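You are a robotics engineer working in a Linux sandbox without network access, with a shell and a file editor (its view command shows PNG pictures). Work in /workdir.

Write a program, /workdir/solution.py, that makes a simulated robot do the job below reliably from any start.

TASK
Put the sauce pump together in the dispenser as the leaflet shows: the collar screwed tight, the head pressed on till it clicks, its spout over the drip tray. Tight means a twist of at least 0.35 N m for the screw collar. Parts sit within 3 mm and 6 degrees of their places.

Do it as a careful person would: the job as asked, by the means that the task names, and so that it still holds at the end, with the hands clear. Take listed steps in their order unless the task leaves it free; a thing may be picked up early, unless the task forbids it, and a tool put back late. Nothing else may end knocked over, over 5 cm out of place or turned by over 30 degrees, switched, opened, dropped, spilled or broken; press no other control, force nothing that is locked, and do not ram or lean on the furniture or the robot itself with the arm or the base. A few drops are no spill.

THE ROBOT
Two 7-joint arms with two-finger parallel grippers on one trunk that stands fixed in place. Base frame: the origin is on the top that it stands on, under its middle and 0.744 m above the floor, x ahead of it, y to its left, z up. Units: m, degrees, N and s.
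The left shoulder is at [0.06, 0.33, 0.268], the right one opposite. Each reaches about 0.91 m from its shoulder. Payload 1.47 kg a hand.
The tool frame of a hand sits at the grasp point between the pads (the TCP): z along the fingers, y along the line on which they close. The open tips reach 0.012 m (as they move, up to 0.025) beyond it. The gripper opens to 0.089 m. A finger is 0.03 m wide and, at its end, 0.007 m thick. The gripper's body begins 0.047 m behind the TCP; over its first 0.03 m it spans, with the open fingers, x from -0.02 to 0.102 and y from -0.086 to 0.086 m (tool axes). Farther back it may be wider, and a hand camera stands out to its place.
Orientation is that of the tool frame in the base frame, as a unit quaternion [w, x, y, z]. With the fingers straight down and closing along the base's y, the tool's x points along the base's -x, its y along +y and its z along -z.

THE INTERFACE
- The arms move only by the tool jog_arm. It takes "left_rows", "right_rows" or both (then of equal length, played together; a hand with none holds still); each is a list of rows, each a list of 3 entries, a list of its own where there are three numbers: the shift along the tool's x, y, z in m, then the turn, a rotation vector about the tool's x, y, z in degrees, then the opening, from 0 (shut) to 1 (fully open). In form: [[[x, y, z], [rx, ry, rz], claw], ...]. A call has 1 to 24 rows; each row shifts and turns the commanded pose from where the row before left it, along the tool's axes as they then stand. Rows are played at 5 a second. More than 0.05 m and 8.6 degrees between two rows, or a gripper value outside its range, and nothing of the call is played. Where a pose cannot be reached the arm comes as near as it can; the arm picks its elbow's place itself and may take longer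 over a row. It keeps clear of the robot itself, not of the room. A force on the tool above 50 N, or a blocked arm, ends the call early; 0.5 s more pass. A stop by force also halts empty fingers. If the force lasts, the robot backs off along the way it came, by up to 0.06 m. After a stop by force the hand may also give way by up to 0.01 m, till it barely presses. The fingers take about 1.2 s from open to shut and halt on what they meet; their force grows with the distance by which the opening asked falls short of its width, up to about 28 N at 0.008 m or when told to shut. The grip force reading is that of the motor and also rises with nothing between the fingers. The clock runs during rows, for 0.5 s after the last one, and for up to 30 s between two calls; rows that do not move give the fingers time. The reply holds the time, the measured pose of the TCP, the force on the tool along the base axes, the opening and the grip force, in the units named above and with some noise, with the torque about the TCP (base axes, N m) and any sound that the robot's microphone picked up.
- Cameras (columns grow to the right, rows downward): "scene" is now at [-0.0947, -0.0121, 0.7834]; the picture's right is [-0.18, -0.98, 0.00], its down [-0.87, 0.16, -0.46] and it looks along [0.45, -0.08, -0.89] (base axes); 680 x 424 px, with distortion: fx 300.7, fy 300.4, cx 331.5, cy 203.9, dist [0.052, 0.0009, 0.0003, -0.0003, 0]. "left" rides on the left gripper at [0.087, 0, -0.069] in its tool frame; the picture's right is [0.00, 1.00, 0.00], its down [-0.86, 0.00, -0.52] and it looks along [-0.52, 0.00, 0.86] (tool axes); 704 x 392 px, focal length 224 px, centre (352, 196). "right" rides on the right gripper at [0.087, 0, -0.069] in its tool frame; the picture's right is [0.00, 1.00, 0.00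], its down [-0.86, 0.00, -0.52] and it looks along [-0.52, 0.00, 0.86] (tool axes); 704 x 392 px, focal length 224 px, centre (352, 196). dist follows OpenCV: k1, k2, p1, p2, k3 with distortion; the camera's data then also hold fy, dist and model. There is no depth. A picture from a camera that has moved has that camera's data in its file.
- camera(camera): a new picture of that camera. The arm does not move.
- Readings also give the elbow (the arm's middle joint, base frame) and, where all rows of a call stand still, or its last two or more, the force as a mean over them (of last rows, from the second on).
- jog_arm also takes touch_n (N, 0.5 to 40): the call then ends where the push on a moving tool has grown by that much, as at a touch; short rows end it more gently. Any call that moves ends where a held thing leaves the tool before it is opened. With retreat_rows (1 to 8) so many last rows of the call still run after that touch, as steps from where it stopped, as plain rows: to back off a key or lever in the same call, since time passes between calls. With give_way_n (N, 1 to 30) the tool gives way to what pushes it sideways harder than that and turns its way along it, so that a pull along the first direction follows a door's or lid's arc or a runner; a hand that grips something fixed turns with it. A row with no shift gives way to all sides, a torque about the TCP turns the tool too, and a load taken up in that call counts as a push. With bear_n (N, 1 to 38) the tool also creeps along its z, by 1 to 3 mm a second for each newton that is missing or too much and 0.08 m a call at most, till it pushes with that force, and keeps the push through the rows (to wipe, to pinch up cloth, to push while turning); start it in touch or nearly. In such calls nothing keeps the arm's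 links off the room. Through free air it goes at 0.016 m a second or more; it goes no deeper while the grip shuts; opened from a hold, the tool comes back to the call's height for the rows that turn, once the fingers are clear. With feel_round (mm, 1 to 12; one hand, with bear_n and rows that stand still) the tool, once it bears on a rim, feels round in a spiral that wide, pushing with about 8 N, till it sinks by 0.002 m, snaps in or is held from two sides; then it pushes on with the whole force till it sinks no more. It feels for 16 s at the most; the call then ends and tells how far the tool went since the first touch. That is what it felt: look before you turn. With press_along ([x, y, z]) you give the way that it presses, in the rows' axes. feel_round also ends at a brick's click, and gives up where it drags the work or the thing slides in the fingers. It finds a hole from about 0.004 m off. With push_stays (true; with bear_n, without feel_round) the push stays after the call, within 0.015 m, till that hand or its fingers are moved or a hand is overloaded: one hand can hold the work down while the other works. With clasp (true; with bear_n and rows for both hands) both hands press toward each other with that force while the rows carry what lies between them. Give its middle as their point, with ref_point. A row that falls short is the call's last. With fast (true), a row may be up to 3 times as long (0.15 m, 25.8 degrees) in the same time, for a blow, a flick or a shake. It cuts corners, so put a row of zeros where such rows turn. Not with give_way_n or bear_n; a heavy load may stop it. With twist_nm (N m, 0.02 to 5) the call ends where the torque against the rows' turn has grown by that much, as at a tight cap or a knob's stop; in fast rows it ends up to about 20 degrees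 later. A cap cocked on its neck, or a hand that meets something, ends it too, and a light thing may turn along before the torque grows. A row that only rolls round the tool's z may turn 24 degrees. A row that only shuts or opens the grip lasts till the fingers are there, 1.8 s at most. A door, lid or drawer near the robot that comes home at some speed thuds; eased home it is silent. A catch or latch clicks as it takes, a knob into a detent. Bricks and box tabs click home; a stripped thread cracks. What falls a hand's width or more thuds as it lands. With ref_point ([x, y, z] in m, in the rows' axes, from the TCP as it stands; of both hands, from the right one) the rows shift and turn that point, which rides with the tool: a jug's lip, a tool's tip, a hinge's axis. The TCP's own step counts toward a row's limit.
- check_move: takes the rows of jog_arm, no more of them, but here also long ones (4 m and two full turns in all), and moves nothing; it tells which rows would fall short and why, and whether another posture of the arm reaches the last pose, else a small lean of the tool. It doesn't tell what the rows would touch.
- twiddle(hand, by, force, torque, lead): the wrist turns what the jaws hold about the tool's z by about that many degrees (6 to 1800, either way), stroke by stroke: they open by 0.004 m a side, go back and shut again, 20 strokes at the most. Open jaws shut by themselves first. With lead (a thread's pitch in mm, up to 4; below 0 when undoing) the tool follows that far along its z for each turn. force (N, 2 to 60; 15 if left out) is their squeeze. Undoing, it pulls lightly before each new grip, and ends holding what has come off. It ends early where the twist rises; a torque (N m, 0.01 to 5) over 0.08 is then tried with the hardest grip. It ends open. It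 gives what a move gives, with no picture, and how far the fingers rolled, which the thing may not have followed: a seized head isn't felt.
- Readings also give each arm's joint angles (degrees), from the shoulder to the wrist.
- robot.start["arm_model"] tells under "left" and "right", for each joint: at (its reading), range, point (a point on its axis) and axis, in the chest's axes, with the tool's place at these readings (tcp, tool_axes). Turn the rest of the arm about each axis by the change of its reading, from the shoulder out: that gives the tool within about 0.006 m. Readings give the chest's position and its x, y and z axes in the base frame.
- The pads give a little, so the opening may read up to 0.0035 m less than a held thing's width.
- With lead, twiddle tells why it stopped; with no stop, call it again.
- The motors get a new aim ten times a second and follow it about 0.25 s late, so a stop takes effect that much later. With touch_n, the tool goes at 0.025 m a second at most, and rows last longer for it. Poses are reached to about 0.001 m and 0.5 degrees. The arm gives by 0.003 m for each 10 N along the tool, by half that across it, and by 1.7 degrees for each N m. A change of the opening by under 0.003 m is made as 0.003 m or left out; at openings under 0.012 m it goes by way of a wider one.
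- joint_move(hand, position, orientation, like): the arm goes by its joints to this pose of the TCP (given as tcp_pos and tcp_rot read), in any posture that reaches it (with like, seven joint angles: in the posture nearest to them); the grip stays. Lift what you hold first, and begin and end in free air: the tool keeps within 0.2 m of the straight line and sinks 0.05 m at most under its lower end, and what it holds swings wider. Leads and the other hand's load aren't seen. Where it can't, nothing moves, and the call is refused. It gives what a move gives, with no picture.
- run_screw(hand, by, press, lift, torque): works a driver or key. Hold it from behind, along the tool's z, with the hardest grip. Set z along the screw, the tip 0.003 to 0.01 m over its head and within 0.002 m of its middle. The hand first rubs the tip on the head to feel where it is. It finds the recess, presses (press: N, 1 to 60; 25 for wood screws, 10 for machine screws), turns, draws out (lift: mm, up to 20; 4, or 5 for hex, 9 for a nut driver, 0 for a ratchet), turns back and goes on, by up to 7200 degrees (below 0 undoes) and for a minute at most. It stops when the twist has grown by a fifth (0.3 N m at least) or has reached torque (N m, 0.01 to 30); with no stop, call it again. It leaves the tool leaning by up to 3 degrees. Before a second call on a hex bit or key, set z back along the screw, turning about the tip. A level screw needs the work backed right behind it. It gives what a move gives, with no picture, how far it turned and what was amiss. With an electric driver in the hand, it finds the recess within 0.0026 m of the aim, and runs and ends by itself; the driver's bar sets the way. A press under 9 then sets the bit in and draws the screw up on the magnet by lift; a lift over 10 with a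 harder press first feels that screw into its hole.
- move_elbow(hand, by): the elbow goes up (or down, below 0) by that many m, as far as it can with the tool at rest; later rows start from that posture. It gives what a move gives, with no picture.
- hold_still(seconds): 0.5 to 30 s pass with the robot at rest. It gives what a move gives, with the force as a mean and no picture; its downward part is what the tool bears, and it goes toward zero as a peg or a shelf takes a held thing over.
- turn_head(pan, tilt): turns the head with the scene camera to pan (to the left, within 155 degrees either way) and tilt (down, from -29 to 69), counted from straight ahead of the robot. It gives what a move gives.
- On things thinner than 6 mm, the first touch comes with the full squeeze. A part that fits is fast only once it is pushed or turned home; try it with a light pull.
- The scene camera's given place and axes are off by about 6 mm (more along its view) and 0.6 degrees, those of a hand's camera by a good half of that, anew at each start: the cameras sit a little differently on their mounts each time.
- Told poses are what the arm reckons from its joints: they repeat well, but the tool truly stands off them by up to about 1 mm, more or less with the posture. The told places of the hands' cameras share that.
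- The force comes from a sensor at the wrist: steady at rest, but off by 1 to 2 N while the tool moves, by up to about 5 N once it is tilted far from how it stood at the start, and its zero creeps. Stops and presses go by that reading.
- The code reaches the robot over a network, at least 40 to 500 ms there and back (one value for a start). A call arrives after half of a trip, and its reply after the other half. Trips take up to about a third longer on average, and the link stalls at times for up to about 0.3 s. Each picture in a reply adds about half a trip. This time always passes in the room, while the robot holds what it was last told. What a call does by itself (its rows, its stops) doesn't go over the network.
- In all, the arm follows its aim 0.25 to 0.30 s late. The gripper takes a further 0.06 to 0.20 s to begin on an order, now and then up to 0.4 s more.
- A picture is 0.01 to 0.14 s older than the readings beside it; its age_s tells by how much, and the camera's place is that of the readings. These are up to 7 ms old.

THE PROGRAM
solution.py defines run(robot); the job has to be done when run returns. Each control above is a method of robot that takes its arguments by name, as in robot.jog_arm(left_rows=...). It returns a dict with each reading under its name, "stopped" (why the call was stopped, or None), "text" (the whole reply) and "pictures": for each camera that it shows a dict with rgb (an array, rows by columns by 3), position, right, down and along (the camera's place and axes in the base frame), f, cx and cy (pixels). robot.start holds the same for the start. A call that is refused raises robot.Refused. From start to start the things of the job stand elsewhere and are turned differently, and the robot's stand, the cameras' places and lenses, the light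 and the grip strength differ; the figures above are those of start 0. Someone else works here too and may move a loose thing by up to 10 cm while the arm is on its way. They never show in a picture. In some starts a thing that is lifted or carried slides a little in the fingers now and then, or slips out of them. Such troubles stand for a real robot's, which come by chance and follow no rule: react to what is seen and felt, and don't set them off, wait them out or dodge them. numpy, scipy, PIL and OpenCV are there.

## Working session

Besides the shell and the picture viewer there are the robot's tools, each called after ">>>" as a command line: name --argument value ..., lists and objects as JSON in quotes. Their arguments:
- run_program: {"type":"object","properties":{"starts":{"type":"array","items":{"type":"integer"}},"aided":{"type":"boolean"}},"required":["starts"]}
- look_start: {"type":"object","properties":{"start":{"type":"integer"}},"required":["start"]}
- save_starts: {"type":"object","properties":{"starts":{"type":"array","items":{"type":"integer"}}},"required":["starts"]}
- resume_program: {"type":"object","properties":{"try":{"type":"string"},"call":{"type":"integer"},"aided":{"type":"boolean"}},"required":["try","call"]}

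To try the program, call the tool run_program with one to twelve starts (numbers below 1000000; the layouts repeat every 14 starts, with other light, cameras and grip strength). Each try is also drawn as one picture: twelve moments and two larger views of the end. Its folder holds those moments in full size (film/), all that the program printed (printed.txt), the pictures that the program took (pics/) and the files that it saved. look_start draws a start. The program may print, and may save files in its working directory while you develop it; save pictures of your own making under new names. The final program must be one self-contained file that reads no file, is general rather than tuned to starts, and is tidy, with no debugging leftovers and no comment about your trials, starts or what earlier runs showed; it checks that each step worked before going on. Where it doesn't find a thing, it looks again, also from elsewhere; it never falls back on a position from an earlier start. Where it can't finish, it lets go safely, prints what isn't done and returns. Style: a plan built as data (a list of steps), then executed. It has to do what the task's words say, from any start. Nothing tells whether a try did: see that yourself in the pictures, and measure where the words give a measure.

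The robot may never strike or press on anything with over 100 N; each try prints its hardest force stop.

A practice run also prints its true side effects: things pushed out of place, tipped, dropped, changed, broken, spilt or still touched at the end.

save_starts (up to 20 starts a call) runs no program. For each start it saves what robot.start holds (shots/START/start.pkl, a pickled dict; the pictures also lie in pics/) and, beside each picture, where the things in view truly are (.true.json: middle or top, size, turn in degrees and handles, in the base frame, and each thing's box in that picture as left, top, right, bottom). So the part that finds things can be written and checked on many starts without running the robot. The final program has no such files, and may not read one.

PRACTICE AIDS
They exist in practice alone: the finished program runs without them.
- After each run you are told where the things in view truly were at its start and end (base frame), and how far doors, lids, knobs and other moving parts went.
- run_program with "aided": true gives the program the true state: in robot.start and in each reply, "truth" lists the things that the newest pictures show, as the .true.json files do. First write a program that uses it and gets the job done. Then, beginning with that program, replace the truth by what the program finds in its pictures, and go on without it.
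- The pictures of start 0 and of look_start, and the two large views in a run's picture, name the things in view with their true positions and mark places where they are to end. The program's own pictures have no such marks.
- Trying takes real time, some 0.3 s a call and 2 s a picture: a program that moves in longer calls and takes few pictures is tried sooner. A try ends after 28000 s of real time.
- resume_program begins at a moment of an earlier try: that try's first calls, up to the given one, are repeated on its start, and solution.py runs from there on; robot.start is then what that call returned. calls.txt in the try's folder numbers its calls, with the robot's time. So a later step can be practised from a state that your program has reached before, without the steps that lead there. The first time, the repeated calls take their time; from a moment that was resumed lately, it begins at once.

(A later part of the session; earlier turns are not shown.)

```bash
cd /workdir && cat src/30_vision.py src/40_body.py
```

```text
# ---------------------------------------------------------------- pictures and edges

BINS = 12
IN_PLACE = np.zeros((1, 3))
MOUNT_SLACK = np.r_[[0.005] * 3, np.radians([0.4] * 3)]


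def slack(x=0.0, y=0.0, z=0.0, rx=0.0, ry=0.0, rz=0.0):
    """How far a pose may be off, along and about three axes."""
    return np.r_[x, y, z, np.radians([rx, ry, rz])] + 1e-6


@dataclass(eq=False)
class Mount:
    """Where a camera sits on what carries it."""
    pose: np.ndarray


def told_pose(picture):
    axes = np.transpose([picture[key] for key in ("right", "down", "along")])
    return frame(Rotation.from_matrix(axes).as_matrix(), picture["position"])


class View:
    """A picture without distortion, its camera, and the balls of the robot that block it."""

    def __init__(self, picture, carrier, mount, balls, width=None):
        self.carrier, self.mount, self.balls, self.width = carrier, mount, balls, width
        self.focal = np.array([picture["f"], picture.get("fy", picture["f"])])
        self.centre = np.array([picture["cx"], picture["cy"]]) - 0.5
        self.rgb = np.asarray(picture["rgb"], np.uint8)
        self.field = np.full(self.rgb.shape[:2], 255, np.uint8)
        if "dist" in picture:
            lens = np.vstack([np.c_[np.diag(self.focal), self.centre], Z]), np.array(picture["dist"])
            self.rgb, self.field = cv2.undistort(self.rgb, *lens), cv2.undistort(self.field, *lens)
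        if width is not None:
            self.field[int(0.87 * len(self.field)):] = 0  # the gripper's own body
        self.size = np.array(self.rgb.shape[1::-1])
        self.corners = {}
        self.uncover()

    @property
    def pose(self):
        return self.carrier @ self.mount.pose

    @property
    def eye(self):
        return self.pose[:3, 3]

    def project(self, points):
        local = (points - self.eye) @ self.pose[:3, :3]
        return local[..., :2] / np.maximum(local[..., 2:], 1e-4) * self.focal + self.centre

    def on_level(self, pixels, z):
        """Where the rays through pixels meet a level plane."""
        rays = np.c_[(pixels - self.centre) / self.focal, np.ones(len(pixels))] @ self.pose[:3, :3].T
        return self.eye + rays * (z - self.eye[2]) / np.minimum(rays[:, 2:], -1e-3)

    def index(self, points):
        """Row and column of the pixels that show points."""
        pixels = np.clip(np.rint(self.project(points)), 0, self.size - 1).astype(int)
        return pixels[..., 1], pixels[..., 0]

    def paint(self, canvas, points, value):
        """Fills the outline of the points' convex hull, as far as it lies before the camera."""
        depth = (points - self.eye) @ self.pose[:3, 2] - 0.01
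        front, back = depth > 0, depth <= 0
        if front.any():
            share = (depth[front, None] / (depth[front, None] - depth[back]))[..., None]
            cuts = points[front, None] * (1 - share) + points[back] * share
            pixels = self.project(np.vstack([points[front], cuts.reshape(-1, 3)]))
            cv2.fillConvexPoly(canvas, cv2.convexHull(np.rint(pixels * 8).astype(np.int32)), value, shift=3)

    def uncover(self):
        """Works out, for each pixel, how far the view is free of the robot."""
        self.range = np.full(self.rgb.shape[:2], 9.0, np.float32)
        sight, radii = self.balls[:, :3] - self.eye, self.balls[:, 3]
        distance, pose = np.linalg.norm(sight, axis=1), self.pose
        across = unit(np.cross(sight, pose[:3, 1]))
        axes = np.stack([across, np.cross(unit(sight), across), across], 1)
        for k in np.argsort(radii - distance):
            if sight[k] @ pose[:3, 2] > 1.1 * radii[k]:
                radius = radii[k] / np.sqrt(1 - (radii[k] / distance[k]) ** 2)
                rim = self.balls[k, :3] + circle(0, radius, 12) @ axes[k]
                self.paint(self.range, rim, distance[k] - 0.7 * radii[k])
        self.range = cv2.erode(self.range * (self.field == 255), np.ones((5, 5)), borderValue=0)

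    def cover(self, thing, border=0.003):
        """Blanks out a thing that is accounted for; of its floors, only the rims."""
        for solid in thing.shape.solids:
            blank, outward = np.zeros_like(self.field), border * np.sign(solid.corners - solid.middle)
            self.paint(blank, carry(thing.pose, solid.corners + outward), 1)
            if solid.colour == FLOOR:
                face = (solid.corners - 1.5 * outward * (1, 1, 0))[outward[:, 2] > 0]
                self.paint(blank, carry(thing.pose, face), 0)
            self.range[blank > 0] = 0

    def read(self, image, points, *layers):
        """An image's values at points, and which of the points are shown."""
        rows, columns = self.index(points)
        shown = np.linalg.norm(points - self.eye, axis=-1) < self.range[rows, columns]
        return image[(*layers, rows, columns)], shown

    def shows(self, points):
        return self.read(self.range, points)[1]

    @cached_property
    def tone(self):
        return cv2.GaussianBlur(np.sqrt(self.rgb.astype(np.float32) / 255), (0, 0), 0.6)

    @cached_property
    def slopes(self):
        return [cv2.Scharr(self.tone, -1, *order, scale=1 / 32) for order in ((1, 0), (0, 1))]

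    @cached_property
    def edginess(self):
        """For each direction and pixel, how clear an edge runs there (0 to 255)."""
        du, dv = self.slopes
        uu, uv, vv = ((a * b).sum(2) for a, b in ((du, du), (du, dv), (dv, dv)))
        total = uu + vv
        floor = 0.02 ** 2 + 0.15 * cv2.dilate(total, np.ones((3, 3)))
        layers = []
        for angle in np.arange(BINS) * np.pi / BINS:
            cos, sin = float(np.cos(angle)), float(np.sin(angle))
            across = cos * cos * uu + 2 * cos * sin * uv + sin * sin * vv
            layers.append((255 * across / (across + 5 * (total - across) + floor)).clip(0, 255))
        return np.array(layers).astype(np.uint8)

    @cached_property
    def greenness(self):
        red, green, blue = np.moveaxis(np.log(self.tone + 0.05), 2, 0)
        return np.clip((green - np.maximum(red, blue) - 0.015) / 0.04, 0, 1)

    def stir(self, reach):
        """For each pixel, how strong an edge that is not blanked out lies within reach (0 to 1)."""
        du, dv = self.slopes
        strength = np.sqrt((du * du + dv * dv).sum(2)) * (self.range > 1)
        disc = cv2.getStructuringElement(cv2.MORPH_ELLIPSE, (2 * int(reach) + 1,) * 2)
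        return np.clip((cv2.dilate(strength, disc) - 0.03) / 0.06, 0, 1)

    def glitter(self, window):
        """How much the picture changes in every direction within a window (0 to 1)."""
        if window not in self.corners:
            change = cv2.cornerMinEigenVal(self.tone.mean(2), window).clip(0)
            self.corners[window] = change / (change + 0.012 ** 2)
        return self.corners[window]

    def outline(self, thing, screens=()):
        """The thing's edge points that no screen hides, and their normals in the picture."""
        points, tangents = thing.outline(self.eye)
        for screen in screens:
            seen = ~screen.hides(points, self.eye)
            points, tangents = points[seen], tangents[seen]
        along = unit(self.project(points + 1e-4 * tangents) - self.project(points))
        return points, np.c_[-along[:, 1], along[:, 0]]

    def silhouette(self, thing):
        """The points where the thing ends in the picture, and their outward normals."""
        points, normals = self.outline(thing)
        beyond = self.eye + 2 * (points - self.eye)
        aside = 0.0015 * normals @ self.pose[:3, :2].T
        ahead, behind = (thing.hides(beyond + side * aside, self.eye) for side in (1, -1))
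        return points[ahead != behind], (normals * np.where(ahead, -1, 1)[:, None])[ahead != behind]

    def step_across(self, image, points, outward, depth):
        """How much greater an image is just inside silhouette points than just outside."""
        pixels = self.project(points).astype(np.float32)
        inner, outer = (cv2.remap(image, pixels + (side * outward).astype(np.float32), None,
                                  cv2.INTER_LINEAR) for side in (-depth, depth))
        return inner - outer

    def nearest_edges(self, points, normals, reach):
        """Distance in pixels along the normals to the best edge nearby, and its weight."""
        steps = span(-reach - 1, reach + 1, 0.25)
        line = (self.project(points)[:, None] + steps[:, None] * normals[:, None]).astype(np.float32)
        tones = cv2.remap(self.tone, line[..., 0], line[..., 1], cv2.INTER_CUBIC,
                          borderMode=cv2.BORDER_REPLICATE)
        slope = np.linalg.norm(tones[:, 4:] - tones[:, :-4], axis=2)
        before, here, after, steps = slope[:, :-2], slope[:, 1:-1], slope[:, 2:], steps[3:-3]
        peaks = np.where((here >= before) & (here > after), here, 0)
        best = np.arange(len(points)), np.argmax(peaks * np.exp(-0.5 * (steps / reach) ** 2), 1)
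        bend = np.minimum(before[best] - 2 * here[best] + after[best], -1e-9)
        offset = steps[best[1]] + np.clip(0.125 * (before[best] - after[best]) / bend, -0.2, 0.2)
        return offset, np.clip(peaks[best] / 0.08, 0, 1)


def evidence(gauge):
    """Makes a measure for a thing at many offsets: the mean of what the gauge reads in the
    views, held down where they show little of it, the more so the stricter it is."""
    def measure(thing, views, offsets=IN_PLACE, strictness=0.25):
        found, asked = np.zeros(len(offsets)), 0.2
        for view in views:
            values, shown = gauge(thing, view, offsets[:, None])
            count = max(shown.shape[1], 1)
            share = shown.sum(1) / count
            found = found + share * (values * shown).sum(1) / count
            asked = asked + share * (share + strictness * (1 - share))
        return found / asked
    return measure


@evidence
def support(thing, view, offsets):
    """Edges along the thing's outline."""
    points, normals = view.outline(thing)
    bins = np.rint(heading(normals) * BINS / 180).astype(int) % BINS
    values, shown = view.read(view.edginess, points + offsets, bins)
    return values / 255, shown


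@evidence
def pallor(thing, view, offsets):
    """The thing standing out pale from its surroundings."""
    points, outward = view.silhouette(thing)
    step = view.step_across(np.log(view.tone[..., 2] + 0.1), points + offsets, outward, 2)
    return np.clip(step / 0.2, -1, 1), view.shows(points + offsets)


@evidence
def verdure(thing, view, offsets):
    """Green on the thing's green solid."""
    solid = next(solid for solid in thing.shape.solids if solid.colour == GREEN)
    return view.read(view.greenness, carry(thing.pose, solid.core) + offsets)


@evidence
def sparkle(thing, view, offsets):
    """Glints all over a steel thing, and none round it."""
    scale = view.focal[0] / np.linalg.norm(thing.middle - view.eye)
    glitter = view.glitter(2 * int(np.clip(0.002 * scale, 1, 4)) + 1)
    points, outward = view.silhouette(thing)
    beside = points + 0.0045 * outward @ view.pose[:3, :2].T
    inner, shown = view.read(glitter, thing.middle + 0.6 * (points - thing.middle) + offsets)
    outer, bare = view.read(glitter, beside + offsets)
    return inner - 1.5 * outer * bare, shown


def search(candidates, views, offsets, measure=support):
    """The candidate and offset that measure best, and that measure."""
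    scores = np.array([measure(thing, views, offsets) for thing in candidates])
    which, where = np.unravel_index(scores.argmax(), scores.shape)
    return candidates[which].moved(shift(offsets[where])), scores.max()


def align(thing, views, leeway, axes=np.eye(3), screens=(), calibrate=False,
          reaches=(3, 2, 2, 1.5, 1.5)):
    """Fits the thing's pose to the edges in the views, within a leeway along the given axes.

    With calibrate, the views' common mount is fitted too, also to the fingers that they show.
    """
    thing = replace(thing)
    stiffness = np.r_[leeway, MOUNT_SLACK if calibrate else slack()] ** -2.0
    gone = np.zeros(12)
    for reach in reaches:
        slopes, offsets, weights = [np.zeros((0, 12))], [[]], [[]]
        for view in views:
            points, normals = view.outline(thing, screens)
            shown = view.shows(points)
            sights = [(points[shown], normals[shown], 1)]
            if calibrate:
                sights.append((*finger_edges(view), 0))
            for points, normals, free in sights:
                if len(points):
                    offset, weight = view.nearest_edges(points, normals, reach)
                    local = (points - view.eye) @ view.pose[:3, :3]
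                    pull = normals * view.focal / local[:, 2:]
                    pull = np.c_[pull, -(pull * local[:, :2]).sum(1) / local[:, 2]]
                    push = free * pull @ view.pose[:3, :3].T
                    slopes.append(np.c_[push @ axes, np.cross(points - thing.middle, push) @ axes,
                                        -pull, -np.cross(local, pull)])
                    offsets.append(offset)
                    weights.append(weight ** 2)
        slopes, offsets, weights = (np.concatenate(rows) for rows in (slopes, offsets, weights))
        step = np.zeros(12)
        for scale in (reach, reach / 2, reach / 3, reach / 4):
            trust = weights / (1 + ((offsets - slopes @ step) / scale) ** 2)
            step = np.linalg.solve(slopes.T * trust @ slopes + np.diag(stiffness),
                                   slopes.T * trust @ offsets - stiffness * gone)
        gone += step
        pivot = frame(axes, thing.middle)
        thing.pose = pivot @ twist(step[:6]) @ inverse(pivot) @ thing.pose
        if calibrate:
            views[0].mount.pose = views[0].mount.pose @ twist(step[6:])
    return thing


def finger_edges(view):
    """The points and normals where a hand camera sees its own fingertips against the scene."""
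    own = Thing(fingers(view.width), view.carrier)
    points, outward = view.silhouette(own)
    local = own.local(points)
    depth = np.where(abs(local[:, 1]) > view.width / 2 + 0.004, 0.015, 0.03)
    keep = local[:, 2] > fingertip(view.width) - depth
    return points[keep], outward[keep]


def centre_on_fingers(view):
    """Shifts a hand camera's mount roughly into place: where its dark fingers show best."""
    points, outward = finger_edges(view)
    offsets = grid(*[span(-0.012, 0.012, 0.0008)] * 3)
    points = points - (offsets @ view.pose[:3, :3].T)[:, None]
    step = view.step_across(np.log(view.tone.max(2) + 0.05), points, outward, 1.5)
    view.mount.pose = view.mount.pose @ shift(offsets[np.clip(step, -0.4, 0.4).sum(1).argmin()])
    view.uncover()
# ---------------------------------------------------------------- the robot's body

# Capsules in mm.  Links: (link, end, end, radius) of the right arm stretched upward.
LINKS = (
    (0, (0, 0, 10), (0, 0, 150), 48), (0, (-50, 0, 45), (-85, 0, 45), 25),
    (1, (0, 0, 160), (0, -8, 240), 47), (1, (0, -22, 268), (0, 35, 268), 52),
    (2, (0, 78, 268), (0, 78, 375), 48), (2, (0, 60, 385), (0, 0, 390), 48),
    (2, (0, 0, 400), (0, 0, 450), 46), (3, (0, 0, 450), (52, 30, 550), 46),
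    (3, (52, 35, 561), (52, -15, 561), 46), (4, (52, -58, 561), (0, -50, 615), 44),
    (4, (-15, -50, 630), (-25, 5, 640), 46), (4, (-25, 0, 640), (-25, 0, 745), 46),
    (5, (-25, -10, 760), (-25, -55, 820), 32), (5, (-25, -55, 830), (-25, -50, 903), 38),
    (6, (-25, -20, 903), (-25, 20, 903), 44), (6, (-25, 0, 903), (-101, 0, 905), 45),
    (6, (-101, 0, 895), (-101, 0, 965), 44))
# The gripper with its camera, in the tool frame.
GRIPPER = (
    ((0, 0, -170), (0, 0, -150), 40), ((0, 48, -165), (0, 48, -165), 12),
    ((0, -48, -165), (0, -48, -165), 12), ((0, -14, -125), (0, 14, -125), 40),
    ((0, -22, -92), (0, 22, -92), 31), ((0, -30, -67), (0, 30, -67), 23),
    ((-36, 0, -92), (-36, 0, -108), 20), ((88, -4, -80), (88, 4, -80), 19),
    ((35, 0, -122), (80, 0, -87), 9))
MAST = (((0, 0, 10), (0, 0, 65), 50), ((35, 0, 120), (-70, 0, 120), 35),
        ((-10, 0, 130), (-150, 0, 740), 25))
HEAD_BALL = (-0.14, 0, 0.78, 0.12)
TOOL = 7
LINK_MARGIN, GRIPPER_MARGIN, FINGER_MARGIN = 0.012, 0.006, 0.0005
ELBOW_SWINGS = (0, -30, 30, -60, 60)


def capsule(one, other, radius):
    """Balls (x, y, z, radius in m) that fill a capsule given in mm."""
    count = int(np.ceil(np.linalg.norm(np.subtract(one, other)) / (0.8 * radius))) + 1
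    return np.c_[np.linspace(one, other, count), np.full(count, radius)] / 1000


def finger_balls(width):
    """Balls that fill both fingers and their linkage, in the tool frame."""
    y, z = 500 * width, 1000 * fingertip(width)
    plate = grid(np.linspace(-11, 11, 4), [y + 4], np.linspace(z - 36, z - 4, 5), [4]) / 1000
    back = grid((-6, 6), [y + 8], (z - 24, z - 33), [7]) / 1000
    knuckles = np.linspace((0, y + 12, z - 48, 14), (0, y + 30, z - 78, 14), 4) / 1000
    one = np.vstack([plate, back, knuckles, (0, y / 2000 + 0.035, -0.08, 0.014)])
    return np.vstack([one, one * (1, -1, 1, 1)])


def filling(shape):
    """Balls that fill a part, in its own frame."""
    balls = []
    for solid in shape.solids:
        low, high = solid.corners.min(0), solid.corners.max(0)
        radius = (high - low).min() / 2
        counts = np.ceil((high - low) / radius - 1.01).astype(int)
        balls.append(grid(*map(np.linspace, low + radius, high - radius, counts), [radius]))
    return np.vstack(balls)


def gaps(balls, others):
    """For each ball, the gap to the nearest of the others."""
    a, b = balls[..., :3].astype(np.float32), others[..., :3].astype(np.float32)
    square = a @ np.swapaxes(-2 * b, -1, -2)
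    square += (a * a).sum(-1)[..., None] + 1e-6
    square += (b * b).sum(-1)[..., None, :]
    distance = np.sqrt(square, out=square)
    distance -= others[..., None, :, 3]
    return distance.min(-1) - balls[..., 3]


MAST_BALLS = np.vstack([capsule(*entry) for entry in MAST])
GRIPPER_BALLS = np.vstack([capsule(*entry) for entry in GRIPPER])


class Arm:
    """Kinematics and bulk of one arm.  Postures are rows of seven joint angles."""

    def __init__(self, model, chest):
        self.limits = np.array(model["range"], float)
        self.axes, self.points, undo = [], [], np.eye(4)
        for axis, point, angle in zip(unit(np.array(model["axis"])), model["point"] + chest,
                                      model["at"]):
            self.axes.append(undo[:3, :3] @ axis)
            self.points.append(carry(undo, point[None])[0])
            undo = undo @ shift(point) @ turn(axis, -angle) @ shift(-point)
        self.axes, self.points = np.array(self.axes), np.array(self.points)
        axes = Rotation.from_matrix(np.transpose(model["tool_axes"])).as_matrix()
        self.stretched = undo @ frame(axes, model["tcp"] + chest)
        self.base = self.points[0] * (1, 1, 0)
        mirror = (1, -np.sign(self.base[1]), 1, 1)
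        capsules = [capsule(*entry[1:]) * mirror + np.r_[self.base, 0] for entry in LINKS]
        self.link_balls = np.vstack(capsules)
        self.link_of = np.repeat([entry[0] for entry in LINKS], [len(c) for c in capsules])
        self.column = np.vstack([capsule((0, 0, 10), (0, 0, 240), 50), (0, 0, 0.3, 0.085)])
        self.column[:, :3] += self.base

    def frames(self, postures):
        """How each link has moved from the stretched posture; last, the tool's pose."""
        frames = [np.broadcast_to(np.eye(4), postures.shape[:-1] + (4, 4))]
        for joint, (axis, point) in enumerate(zip(self.axes, self.points)):
            motion = turn(axis, postures[..., joint])
            motion[..., :3, 3] = point - motion[..., :3, :3] @ point
            frames.append(frames[-1] @ motion)
        frames[TOOL] = frames[TOOL] @ self.stretched
        return np.stack(frames, -3)

    def tool(self, postures):
        return self.frames(postures)[..., TOOL, :, :]

    def balls(self, postures, width, load=np.zeros((0, 4))):
        """The arm's balls in each posture, and each ball's link and safety margin."""
        groups = (self.link_balls, GRIPPER_BALLS, finger_balls(width), load)
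        balls = np.vstack(groups)
        links = np.r_[self.link_of, [TOOL] * (len(balls) - len(self.link_of))]
        margins = np.repeat((LINK_MARGIN, GRIPPER_MARGIN, FINGER_MARGIN, 0), list(map(len, groups)))
        frames = self.frames(postures)
        placed = np.tile(balls, postures.shape[:-1] + (1, 1))
        for link in range(1, TOOL + 1):
            placed[..., links == link, :3] = carry(frames[..., link, :, :], balls[links == link, :3])
        return placed, links, margins

    def solve(self, goals, postures, freedom=np.ones(7), rounds=8):
        """Postures near the given ones that put the tool at the goals, and which are usable."""
        for _ in range(rounds):
            frames = self.frames(postures)
            tool, rotations = frames[:, TOOL], frames[:, :TOOL, :3, :3]
            axes = np.einsum("njab,jb->nja", rotations, self.axes)
            points = np.einsum("njab,jb->nja", rotations, self.points) + frames[:, :TOOL, :3, 3]
            slope = np.concatenate([np.cross(axes, tool[:, None, :3, 3] - points), 0.2 * axes], 2)
            slope *= freedom[:, None]
            turned = Rotation.from_matrix(goals[:, :3, :3] @ tool[:, :3, :3].transpose(0, 2, 1))
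            error = np.c_[goals[:, :3, 3] - tool[:, :3, 3], 0.2 * turned.as_rotvec()]
            miss = np.linalg.norm(error, axis=1)
            damping = (1e-5 + 0.1 * miss ** 2)[:, None, None] * np.eye(6)
            step = slope @ np.linalg.solve(slope.transpose(0, 2, 1) @ slope + damping, error[..., None])
            postures = postures + np.degrees(step[..., 0]) * freedom
        return postures, miss < 5e-4

    def postures(self, goals, swings=ELBOW_SWINGS):
        """Elbow-up postures for the goals, one for each swing, and the goal each one is for."""
        which = np.repeat(np.arange(len(goals)), len(swings))
        goals, swing = goals[which], np.tile(swings, len(goals))
        wrist = goals[:, :3, 3] - 0.2465 * goals[:, :3, 2] - self.base
        reach, way = np.hypot(wrist[:, 0], wrist[:, 1]), self.axes[0, 2]
        shoulder = np.interp(reach, (0.15, 0.7), (-45, 45))
        elbow = np.interp(reach, (0.15, 0.7), (150, 55))
        seeds = np.c_[way * (heading(wrist) + swing), shoulder, -way * swing, elbow, 0 * swing,
                      180 - shoulder - elbow, 0 * swing]
        roll = heading((inverse(self.tool(seeds)) @ goals)[:, :3, 0])
        seeds[:, 6] = roll * (self.axes[6] @ self.stretched[:3, 2])
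        postures, reached = self.solve(goals, seeds, np.array([1, 1, 0.05, 1, 1, 1, 1]), 16)
        postures = wrap(postures)
        usable = reached & np.isfinite(self.strain(postures))
        return postures[usable], which[usable]

    def strain(self, postures):
        """The cost of awkward postures; infinite near a joint's end, stretched or wrist-locked."""
        room = np.minimum(postures - self.limits[:, 0], self.limits[:, 1] - postures).min(-1)
        room = np.minimum.reduce([room - 14, postures[..., 3] - 30, abs(postures[..., 5]) - 10])
        cost = np.exp(-np.maximum(room, 0) / 12) + (abs(postures[..., [2, 4]]).sum(-1) / 120) ** 2
        return np.where(room > 0, cost, np.inf)
```

```bash
cd /workdir && cat src/50_room.py src/60_motion.py
```

```text
# ---------------------------------------------------------------- the room

CAN = Shape("can", DISPENSER.solids[2:], DISPENSER.rims)
NEIGHBOURS_HEIGHT = 0.33


class Room:
    """What is known of the counter and of the things on it."""

    def __init__(self, dispenser, bases):
        self.dispenser = dispenser
        self.leaflet = self.stand = None
        self.footplates = [Thing(FOOTPLATE, shift(base)) for base in bases]
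        self.loose, self.fitted = {}, {}  # the parts on the counter, and those in the dispenser
        self.lost = {}  # where parts that have gone missing were last

    @property
    def top(self):
        return self.dispenser.pose[2, 3] - 0.003

    @property
    def clutter(self):
        """How high above the counter a part may stand, seen or not."""
        return 0.008 + (PLUNGER if BARREL in self.fitted else BARREL).height

    @property
    def furniture(self):
        things = [self.dispenser, *self.footplates]
        things += [Thing(TENT, self.leaflet.pose)] if self.leaflet else []
        return things + ([self.stand] if self.stand else [])

    @property
    def things(self):
        return [*self.furniture, *self.fitted.values(), *self.loose.values()]

    def cells(self, step, border=0.0):
        """Points that cover the counter."""
        xs, ys = (span(low + border, high - border, step) for low, high in (DEPTH, LENGTH))
        return carry(self.dispenser.pose, grid(xs, ys, [-0.003]))

    def floor(self, point):
        """The height of what a small thing at this place would rest on."""
        heights = [self.top]
        for thing in self.furniture:
            for solid in thing.shape.solids:
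                level = np.r_[thing.local(point)[:2], solid.middle[2]]
                if solid.colour == FLOOR and solid.distance(level) < 0:
                    heights.append(thing.pose[2, 3] + solid.corners[:, 2].max())
        return max(heights)

    def distance(self, points, skip=()):
        """Distance from the things, from the wall and from what may stand beyond the counter's ends."""
        x, y, z = np.moveaxis(self.dispenser.local(points), -1, 0)
        beyond = np.maximum(LENGTH[1] + 0.05 - abs(y), z - NEIGHBOURS_HEIGHT)
        distances = [thing.distance(points) for thing in self.things if thing.shape not in skip]
        return np.min([x - DEPTH[0] - 0.012, beyond, *distances], axis=0)


def find_dispenser(view):
    """The best guess at the dispenser in a wide view, and its support."""
    tiles = [Thing(CAN, shift(place)) for place in grid(span(-.2, .9, .1), span(-.8, .8, .1), [0])]
    cans = [search([tile], [view], patch(0.048, 0.004)) for tile in tiles if view.shows(tile.middle)]
    fits = []
    for can, _ in sorted(cans, key=lambda entry: -entry[1])[:8]:
        turned = [Thing(DISPENSER, can.pose @ turn(Z, angle)) for angle in range(0, 360, 6)]
        dispenser, _ = search(turned, [view], patch(0.003, 0.003))
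        dispenser = align(dispenser, [view], slack(.01, .01, .0003, rz=5))
        fits.append((dispenser, support(dispenser, [view])[0]))
    return max(fits, key=lambda entry: entry[1], default=(None, 0))


def find_leaflet(room, views):
    """The leaflet, as the pale card behind the dispenser, and its support."""
    behind = room.dispenser.pose @ shift((-0.28, 0, -0.003))
    turned = [Thing(LEAFLET, behind @ turn(Z, 90 + angle)) for angle in span(-40, 40, 2.5)]
    offsets = grid(span(-.15, .15, .0075), span(-.24, .24, .0075), [0]) @ behind[:3, :3].T
    return refit(search(turned, views, offsets, pallor)[0], views, pallor)


def find_stand(room, views):
    """The drying stand, as the blue thing on the counter, and its support."""
    places, blue = room.cells(0.006) + 0.006 * Z, []
    for view in views:
        red, _, deep = np.log(view.rgb[view.index(places)] + 6.0).T
        shown = view.shows(places)
        blue.append(places[shown & (deep - red > 0.45) & (deep - np.median(deep[shown]) > 0.3)])
    blue = np.vstack(blue)
    if len(blue) < 50:
        return None, 0
    middle = np.r_[np.median(blue, axis=0)[:2], room.top]
    turned = [Thing(STAND, shift(middle) @ turn(Z, angle)) for angle in range(0, 360, 4)]
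    return refit(search(turned, views, patch(0.06, 0.004))[0], views)


def refit(thing, views, measure=support):
    """A piece of furniture fitted to the views from near its pose, and its support."""
    turned = [Thing(thing.shape, thing.pose @ turn(Z, angle)) for angle in span(-3, 3, 1)]
    thing, _ = search(turned, views, patch(0.03, 0.003), measure)
    thing = align(thing, views, slack(.003, .003, .001, rz=1))
    return thing, measure(thing, views)[0]
# ---------------------------------------------------------------- moving the hands

ROUTE_MARGIN = 0.02
JOINT_LEVERS = np.array([1, 1, 0.7, 0.7, 0.5, 0.4, 0.2])  # how much each joint sweeps


def sweep(one, other):
    return np.linalg.norm((one - other) * JOINT_LEVERS, axis=-1)


def between(one, other, step):
    return np.linspace(one, other, int(np.ceil(sweep(one, other) / step)) + 1)


def upright_postures(rolls):
    """A lattice of postures with the tool pointing down."""
    base, shoulder, elbow, roll = grid(span(-160, 160, 20), span(-50, 30, 20), span(50, 130, 20), rolls).T
    wrist = 180 - shoulder - elbow
    return np.c_[base, shoulder, 0 * base, elbow, 0 * base, wrist, roll][wrist < 150]


class Hand(Arm):
    """One arm with its gripper and camera."""

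    def __init__(self, rig, name):
        start = rig.reply
        super().__init__(start["arm_model"][name], np.array(start["chest position"]))
        self.rig, self.name = rig, name
        self.claw = min(1.0, self.width / FULL_OPENING)
        self.load = None  # the part that is held, in the tool frame
        self.mount = Mount(inverse(self.pose) @ told_pose(start["pictures"][name]))
        self.shunned = []  # postures that the arm could not be brought to
        self.lookouts = np.zeros((0, 7))  # postures for looking at the counter

    def reading(self, key):
        return np.array(self.rig.reply[f"{self.name}_{key}"], float)

    @property
    def posture(self):
        return self.reading("joint angles")

    @property
    def width(self):
        return float(self.reading("gripper_width"))

    @property
    def pose(self):
        rotation = Rotation.from_quat(np.roll(self.reading("tcp_rot"), -1))
        return frame(rotation.as_matrix(), self.reading("tcp_pos"))

    @property
    def bulk(self):
        return self.balls(self.posture, self.width)[0]

    @property
    def other(self):
        return next(hand for hand in self.rig.hands if hand is not self)

    def room_to_spare(self, postures, width, load=None, level=None, alone=False):
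        """For each posture and ball, the gap beyond its margin to the nearest obstacle.

        Given a level, the hand has to stay that far above the counter.  Alone, the other
        arm is taken to have made way.
        """
        room = self.rig.room
        carried = filling(load.shape) if load else np.zeros((0, 4))
        if load:
            carried[:, :3] = carry(load.pose, carried[:, :3])
        balls, links, margins = self.balls(postures, width, carried)
        gap = room.distance(balls[..., :3]) - balls[..., 3]
        height = balls[..., 2] - balls[..., 3] - room.top
        if level is None:
            height[:, margins <= FINGER_MARGIN] = 1
        height[:, links > 3] -= level or 0
        robot = np.vstack([MAST_BALLS, HEAD_BALL, self.other.column if alone else self.other.bulk])
        robot[robot[:, 2] > 0.2, 3] += 0.012  # the robot itself refuses to come nearer
        gap = np.minimum.reduce([gap, height, gaps(balls, robot)])
        for far, near in ((links == TOOL, links <= 3), ((links > 4) & (links < TOOL), links <= 2)):
            gap[:, far] = np.minimum(gap[:, far], gaps(balls[:, far], balls[:, near]))
        return (gap - margins)[:, links > 0]

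    def cost(self, postures, width, **conditions):
        """How awkward and how cramped postures are; infinite where they would touch."""
        spare = self.room_to_spare(postures, width, alone=True, **conditions)
        cramp = np.sqrt(np.exp(-np.maximum(spare, 0) / 0.005).sum(1))
        cost = self.strain(postures) + cramp + 5 * self.misgiving(postures)
        return np.where(spare.min(1) > 0, cost, np.inf)

    def misgiving(self, postures):
        """How near postures are to those that have failed."""
        return sum((np.exp(-sweep(postures, failed) / 15) for failed in self.shunned),
                   np.zeros(len(postures)))

    def approaches(self, poses, lift, width):
        """For each tool pose, the cost of coming down the lift to it, and the posture to start in."""
        postures, which = self.postures(poses)
        costs = np.zeros(len(which))
        for share in (0, 0.2, 0.5, 1):
            if len(which):
                postures, reached = self.solve(shift(share * lift) @ poses[which], postures, rounds=5)
                costs += np.where(reached, self.cost(postures, width), np.inf) / 4
                postures, which, costs = (a[np.isfinite(costs)] for a in (postures, which, costs))
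        best, starts = np.full(len(poses), np.inf), np.zeros((len(poses), 7))
        order = np.argsort(-costs)
        best[which[order]], starts[which[order]] = costs[order], postures[order]
        return best, starts

    def route(self, goal):
        """Postures that lead to the goal with straight, free ways between them."""
        ends = np.array([self.posture, goal])
        level = self.rig.room.clutter if self.load is None else 0.02

        def spare(postures):
            return self.room_to_spare(postures, self.width, self.load, level).min(1)

        def free(postures):
            allowed = at_ends - 0.003 + 0.0004 * sweep(postures[:, None], ends)
            return spare(postures) >= np.minimum(allowed.min(1), ROUTE_MARGIN)

        def passable(one, other):
            return free(between(one, other, 2)).all()

        at_ends = spare(ends)
        if passable(*ends):
            return [goal]
        steps = grid((-.08, 0, .08), (-.08, 0, .08), (0.03, 0.1, 0.2))
        nearby = [self.solve(shift(steps) @ self.tool(end), np.tile(end, (len(steps), 1)))[0]
                  for end in ends]
        nodes = np.vstack([*nearby, upright_postures(np.r_[ends[:, 6], -120, 0, 120])])
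        nodes = nodes[np.isfinite(self.strain(nodes)) & (self.misgiving(nodes) < 0.5)]
        nodes = np.vstack([ends, nodes[free(nodes)]])
        lengths = sweep(nodes[:, None], nodes) + 5
        close = lengths <= np.sort(lengths)[:, min(30, len(nodes) - 1), None]
        close[:2] = True
        lengths *= close | close.T
        proven = set()
        for _ in range(400):
            total, before = dijkstra(lengths ** 1.3, indices=1, return_predecessors=True)
            if not np.isfinite(total[0]):
                break
            path = [0]
            while path[-1] != 1:
                path.append(before[path[-1]])
            for a, b in set(zip(path, path[1:])) - proven:
                if not passable(nodes[a], nodes[b]):
                    lengths[a, b] = lengths[b, a] = 0
                    break
                proven.add((a, b))
            else:
                for k in reversed(range(1, len(path) - 1)):
                    if passable(nodes[path[k - 1]], nodes[path[k + 1]]):
                        del path[k]
                return nodes[path[1:]]
        raise Setback(f"there is no free way for the {self.name} arm")

    def travel(self, goal):
        """Goes to a posture through free air."""
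        for corner in self.route(goal):
            for posture in between(self.posture, corner, 40)[1:]:
                pose = self.tool(posture)
                quaternion = np.roll(Rotation.from_matrix(pose[:3, :3]).as_quat(), 1)
                stopped = self.rig.call("joint_move", hand=self.name, position=pose[:3, 3].tolist(),
                                        orientation=quaternion.tolist(), like=posture.tolist())
                log("   travel", self.name, posture.round(), (self.posture - posture).round(1), stopped)  #dbg
                if stopped:
                    self.shunned.append(posture)
                    raise Setback(f"the {self.name} arm was stopped on its way: {stopped}")

    def make_way(self, postures, width):
        """Moves aside, if need be, for the other arm to go through the given postures."""
        other = self.other
        way = np.vstack([between(a, b, 15) for a, b in zip([other.posture, *postures], postures)])
        taken = np.vstack(other.balls(np.vstack([way, postures]), width)[0])
        taken = taken[np.unique(np.rint(taken / 0.03), axis=0, return_index=True)[1]]
        options = np.vstack([self.posture, upright_postures([np.clip(self.posture[6], -140, 140)])])
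        options = options[np.r_[True, np.isfinite(self.strain(options[1:]))]]
        balls, links, _ = self.balls(options, self.width)
        apart = np.array([gaps(entry[links > 0], taken) for entry in balls])
        spare = self.room_to_spare(options, self.width, level=0.25).min(1)
        cost = np.exp(-np.maximum(apart, -0.02) / 0.025).sum(1) + 0.01 * sweep(options, self.posture)
        cost[1:] += np.where(spare[1:] > ROUTE_MARGIN, 0.5, np.inf)
        tried = set()
        for choice in np.argsort(cost):
            if choice == 0:
                return
            if options[choice, 0] // 60 not in tried:
                tried.add(options[choice, 0] // 60)
                try:
                    return self.travel(options[choice])
                except Setback as setback:
                    print(f"Parking the {self.name} arm: {setback}.")

    def visit(self, *postures):
        """Goes to the first of the postures, once the other arm has made way for all of them."""
        self.other.make_way(np.array(postures), self.width)
        self.travel(postures[0])

    def play(self, motions, **stops):
        """Moves the tool by steps given in its own frame; tells why it stopped early, if it did."""
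        rows = [[motion[:3, 3].tolist(),
                 Rotation.from_matrix(motion[:3, :3]).as_rotvec(degrees=True).tolist(), self.claw]
                for motion in motions]
        for first in range(0, len(rows), 24):
            stopped = self.rig.call("jog_arm", **{f"{self.name}_rows": rows[first:first + 24]}, **stops)
            if stopped:
                return stopped
        return None

    def glide(self, goal, pace=0.025, **stops):
        """Moves the tool in a straight line, by pace a row; tells why it stopped early, if it did."""
        motion = inverse(self.pose) @ goal
        step = np.r_[motion[:3, 3], Rotation.from_matrix(motion[:3, :3]).as_rotvec()]
        count = int(max(np.linalg.norm(step[:3]) / pace, np.linalg.norm(step[3:]) / 0.1)) + 1
        poses = [twist(step * k / count) for k in range(count + 1)]
        stopped = self.play([inverse(a) @ b for a, b in zip(poses, poses[1:])], **stops)
        log("   glide", (step[:3] * 1000).round(1), "off", ((self.pose - goal)[:3, 3] * 1000).round(1), Rotation.from_matrix(self.pose[:3, :3] @ goal[:3, :3].T).as_rotvec(degrees=True).round(1), "F", self.reading("force"), "q", self.posture.round(), (stopped or "")[:60], self.rig.reply.get("heard", ""))  #dbg
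        return stopped

    def rise(self, height, pace=0.025):
        return self.glide(shift(height * Z) @ self.pose, pace)

    def open_to(self, width):
        """Sets the opening; at none the fingers grip."""
        self.claw = min(1.0, width / FULL_OPENING)
        self.play([np.eye(4)])
        if width:
            self.load = None

    def blinds(self, posture):
        """The balls of the robot that may block the hand's camera in a posture."""
        balls = np.vstack([MAST_BALLS, self.other.bulk, self.balls(posture, self.width)[0]])
        balls[:, 3] += np.where(balls[:, 3] > 0.005, 0.006, 0.0007)
        eye = (self.tool(posture) @ self.mount.pose)[:3, 3]
        return balls[np.linalg.norm(balls[:, :3] - eye, axis=1) > 0.045]

    def look(self):
        """A picture from the hand's camera, once the arm is at rest."""
        self.play([np.eye(4)])
        reply = self.rig.robot.camera(camera=self.name)
        view = View(reply["pictures"][self.name], self.pose, self.mount, self.blinds(self.posture),
                    self.width)
        record(self, view, reply)  #dbg
        return view


class Rig:
    """The robot, its last reply, and what it has learnt of the room."""

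    def __init__(self, robot):
        self.robot, self.reply = robot, robot.start
        self.hands = [Hand(self, name) for name in ("left", "right")]
        self.room = None
        self.sounds = []

    def call(self, control, **arguments):
        """Works a control; tells why it stopped early, if it did."""
        try:
            self.reply = getattr(self.robot, control)(**arguments)
        except self.robot.Refused as refusal:
            return f"refused: {refusal}"
        if self.reply.get("heard"):
            self.sounds.append(str(self.reply["heard"]))
        return self.reply["stopped"]

    def overview(self):
        """A picture from the scene camera."""
        picture = self.robot.camera(camera="scene")["pictures"]["scene"]
        balls = np.vstack([MAST_BALLS[MAST_BALLS[:, 2] < 0.6], *(hand.bulk for hand in self.hands)])
        return View(picture, told_pose(picture), Mount(np.eye(4)), balls + (0, 0, 0, 0.008))
```

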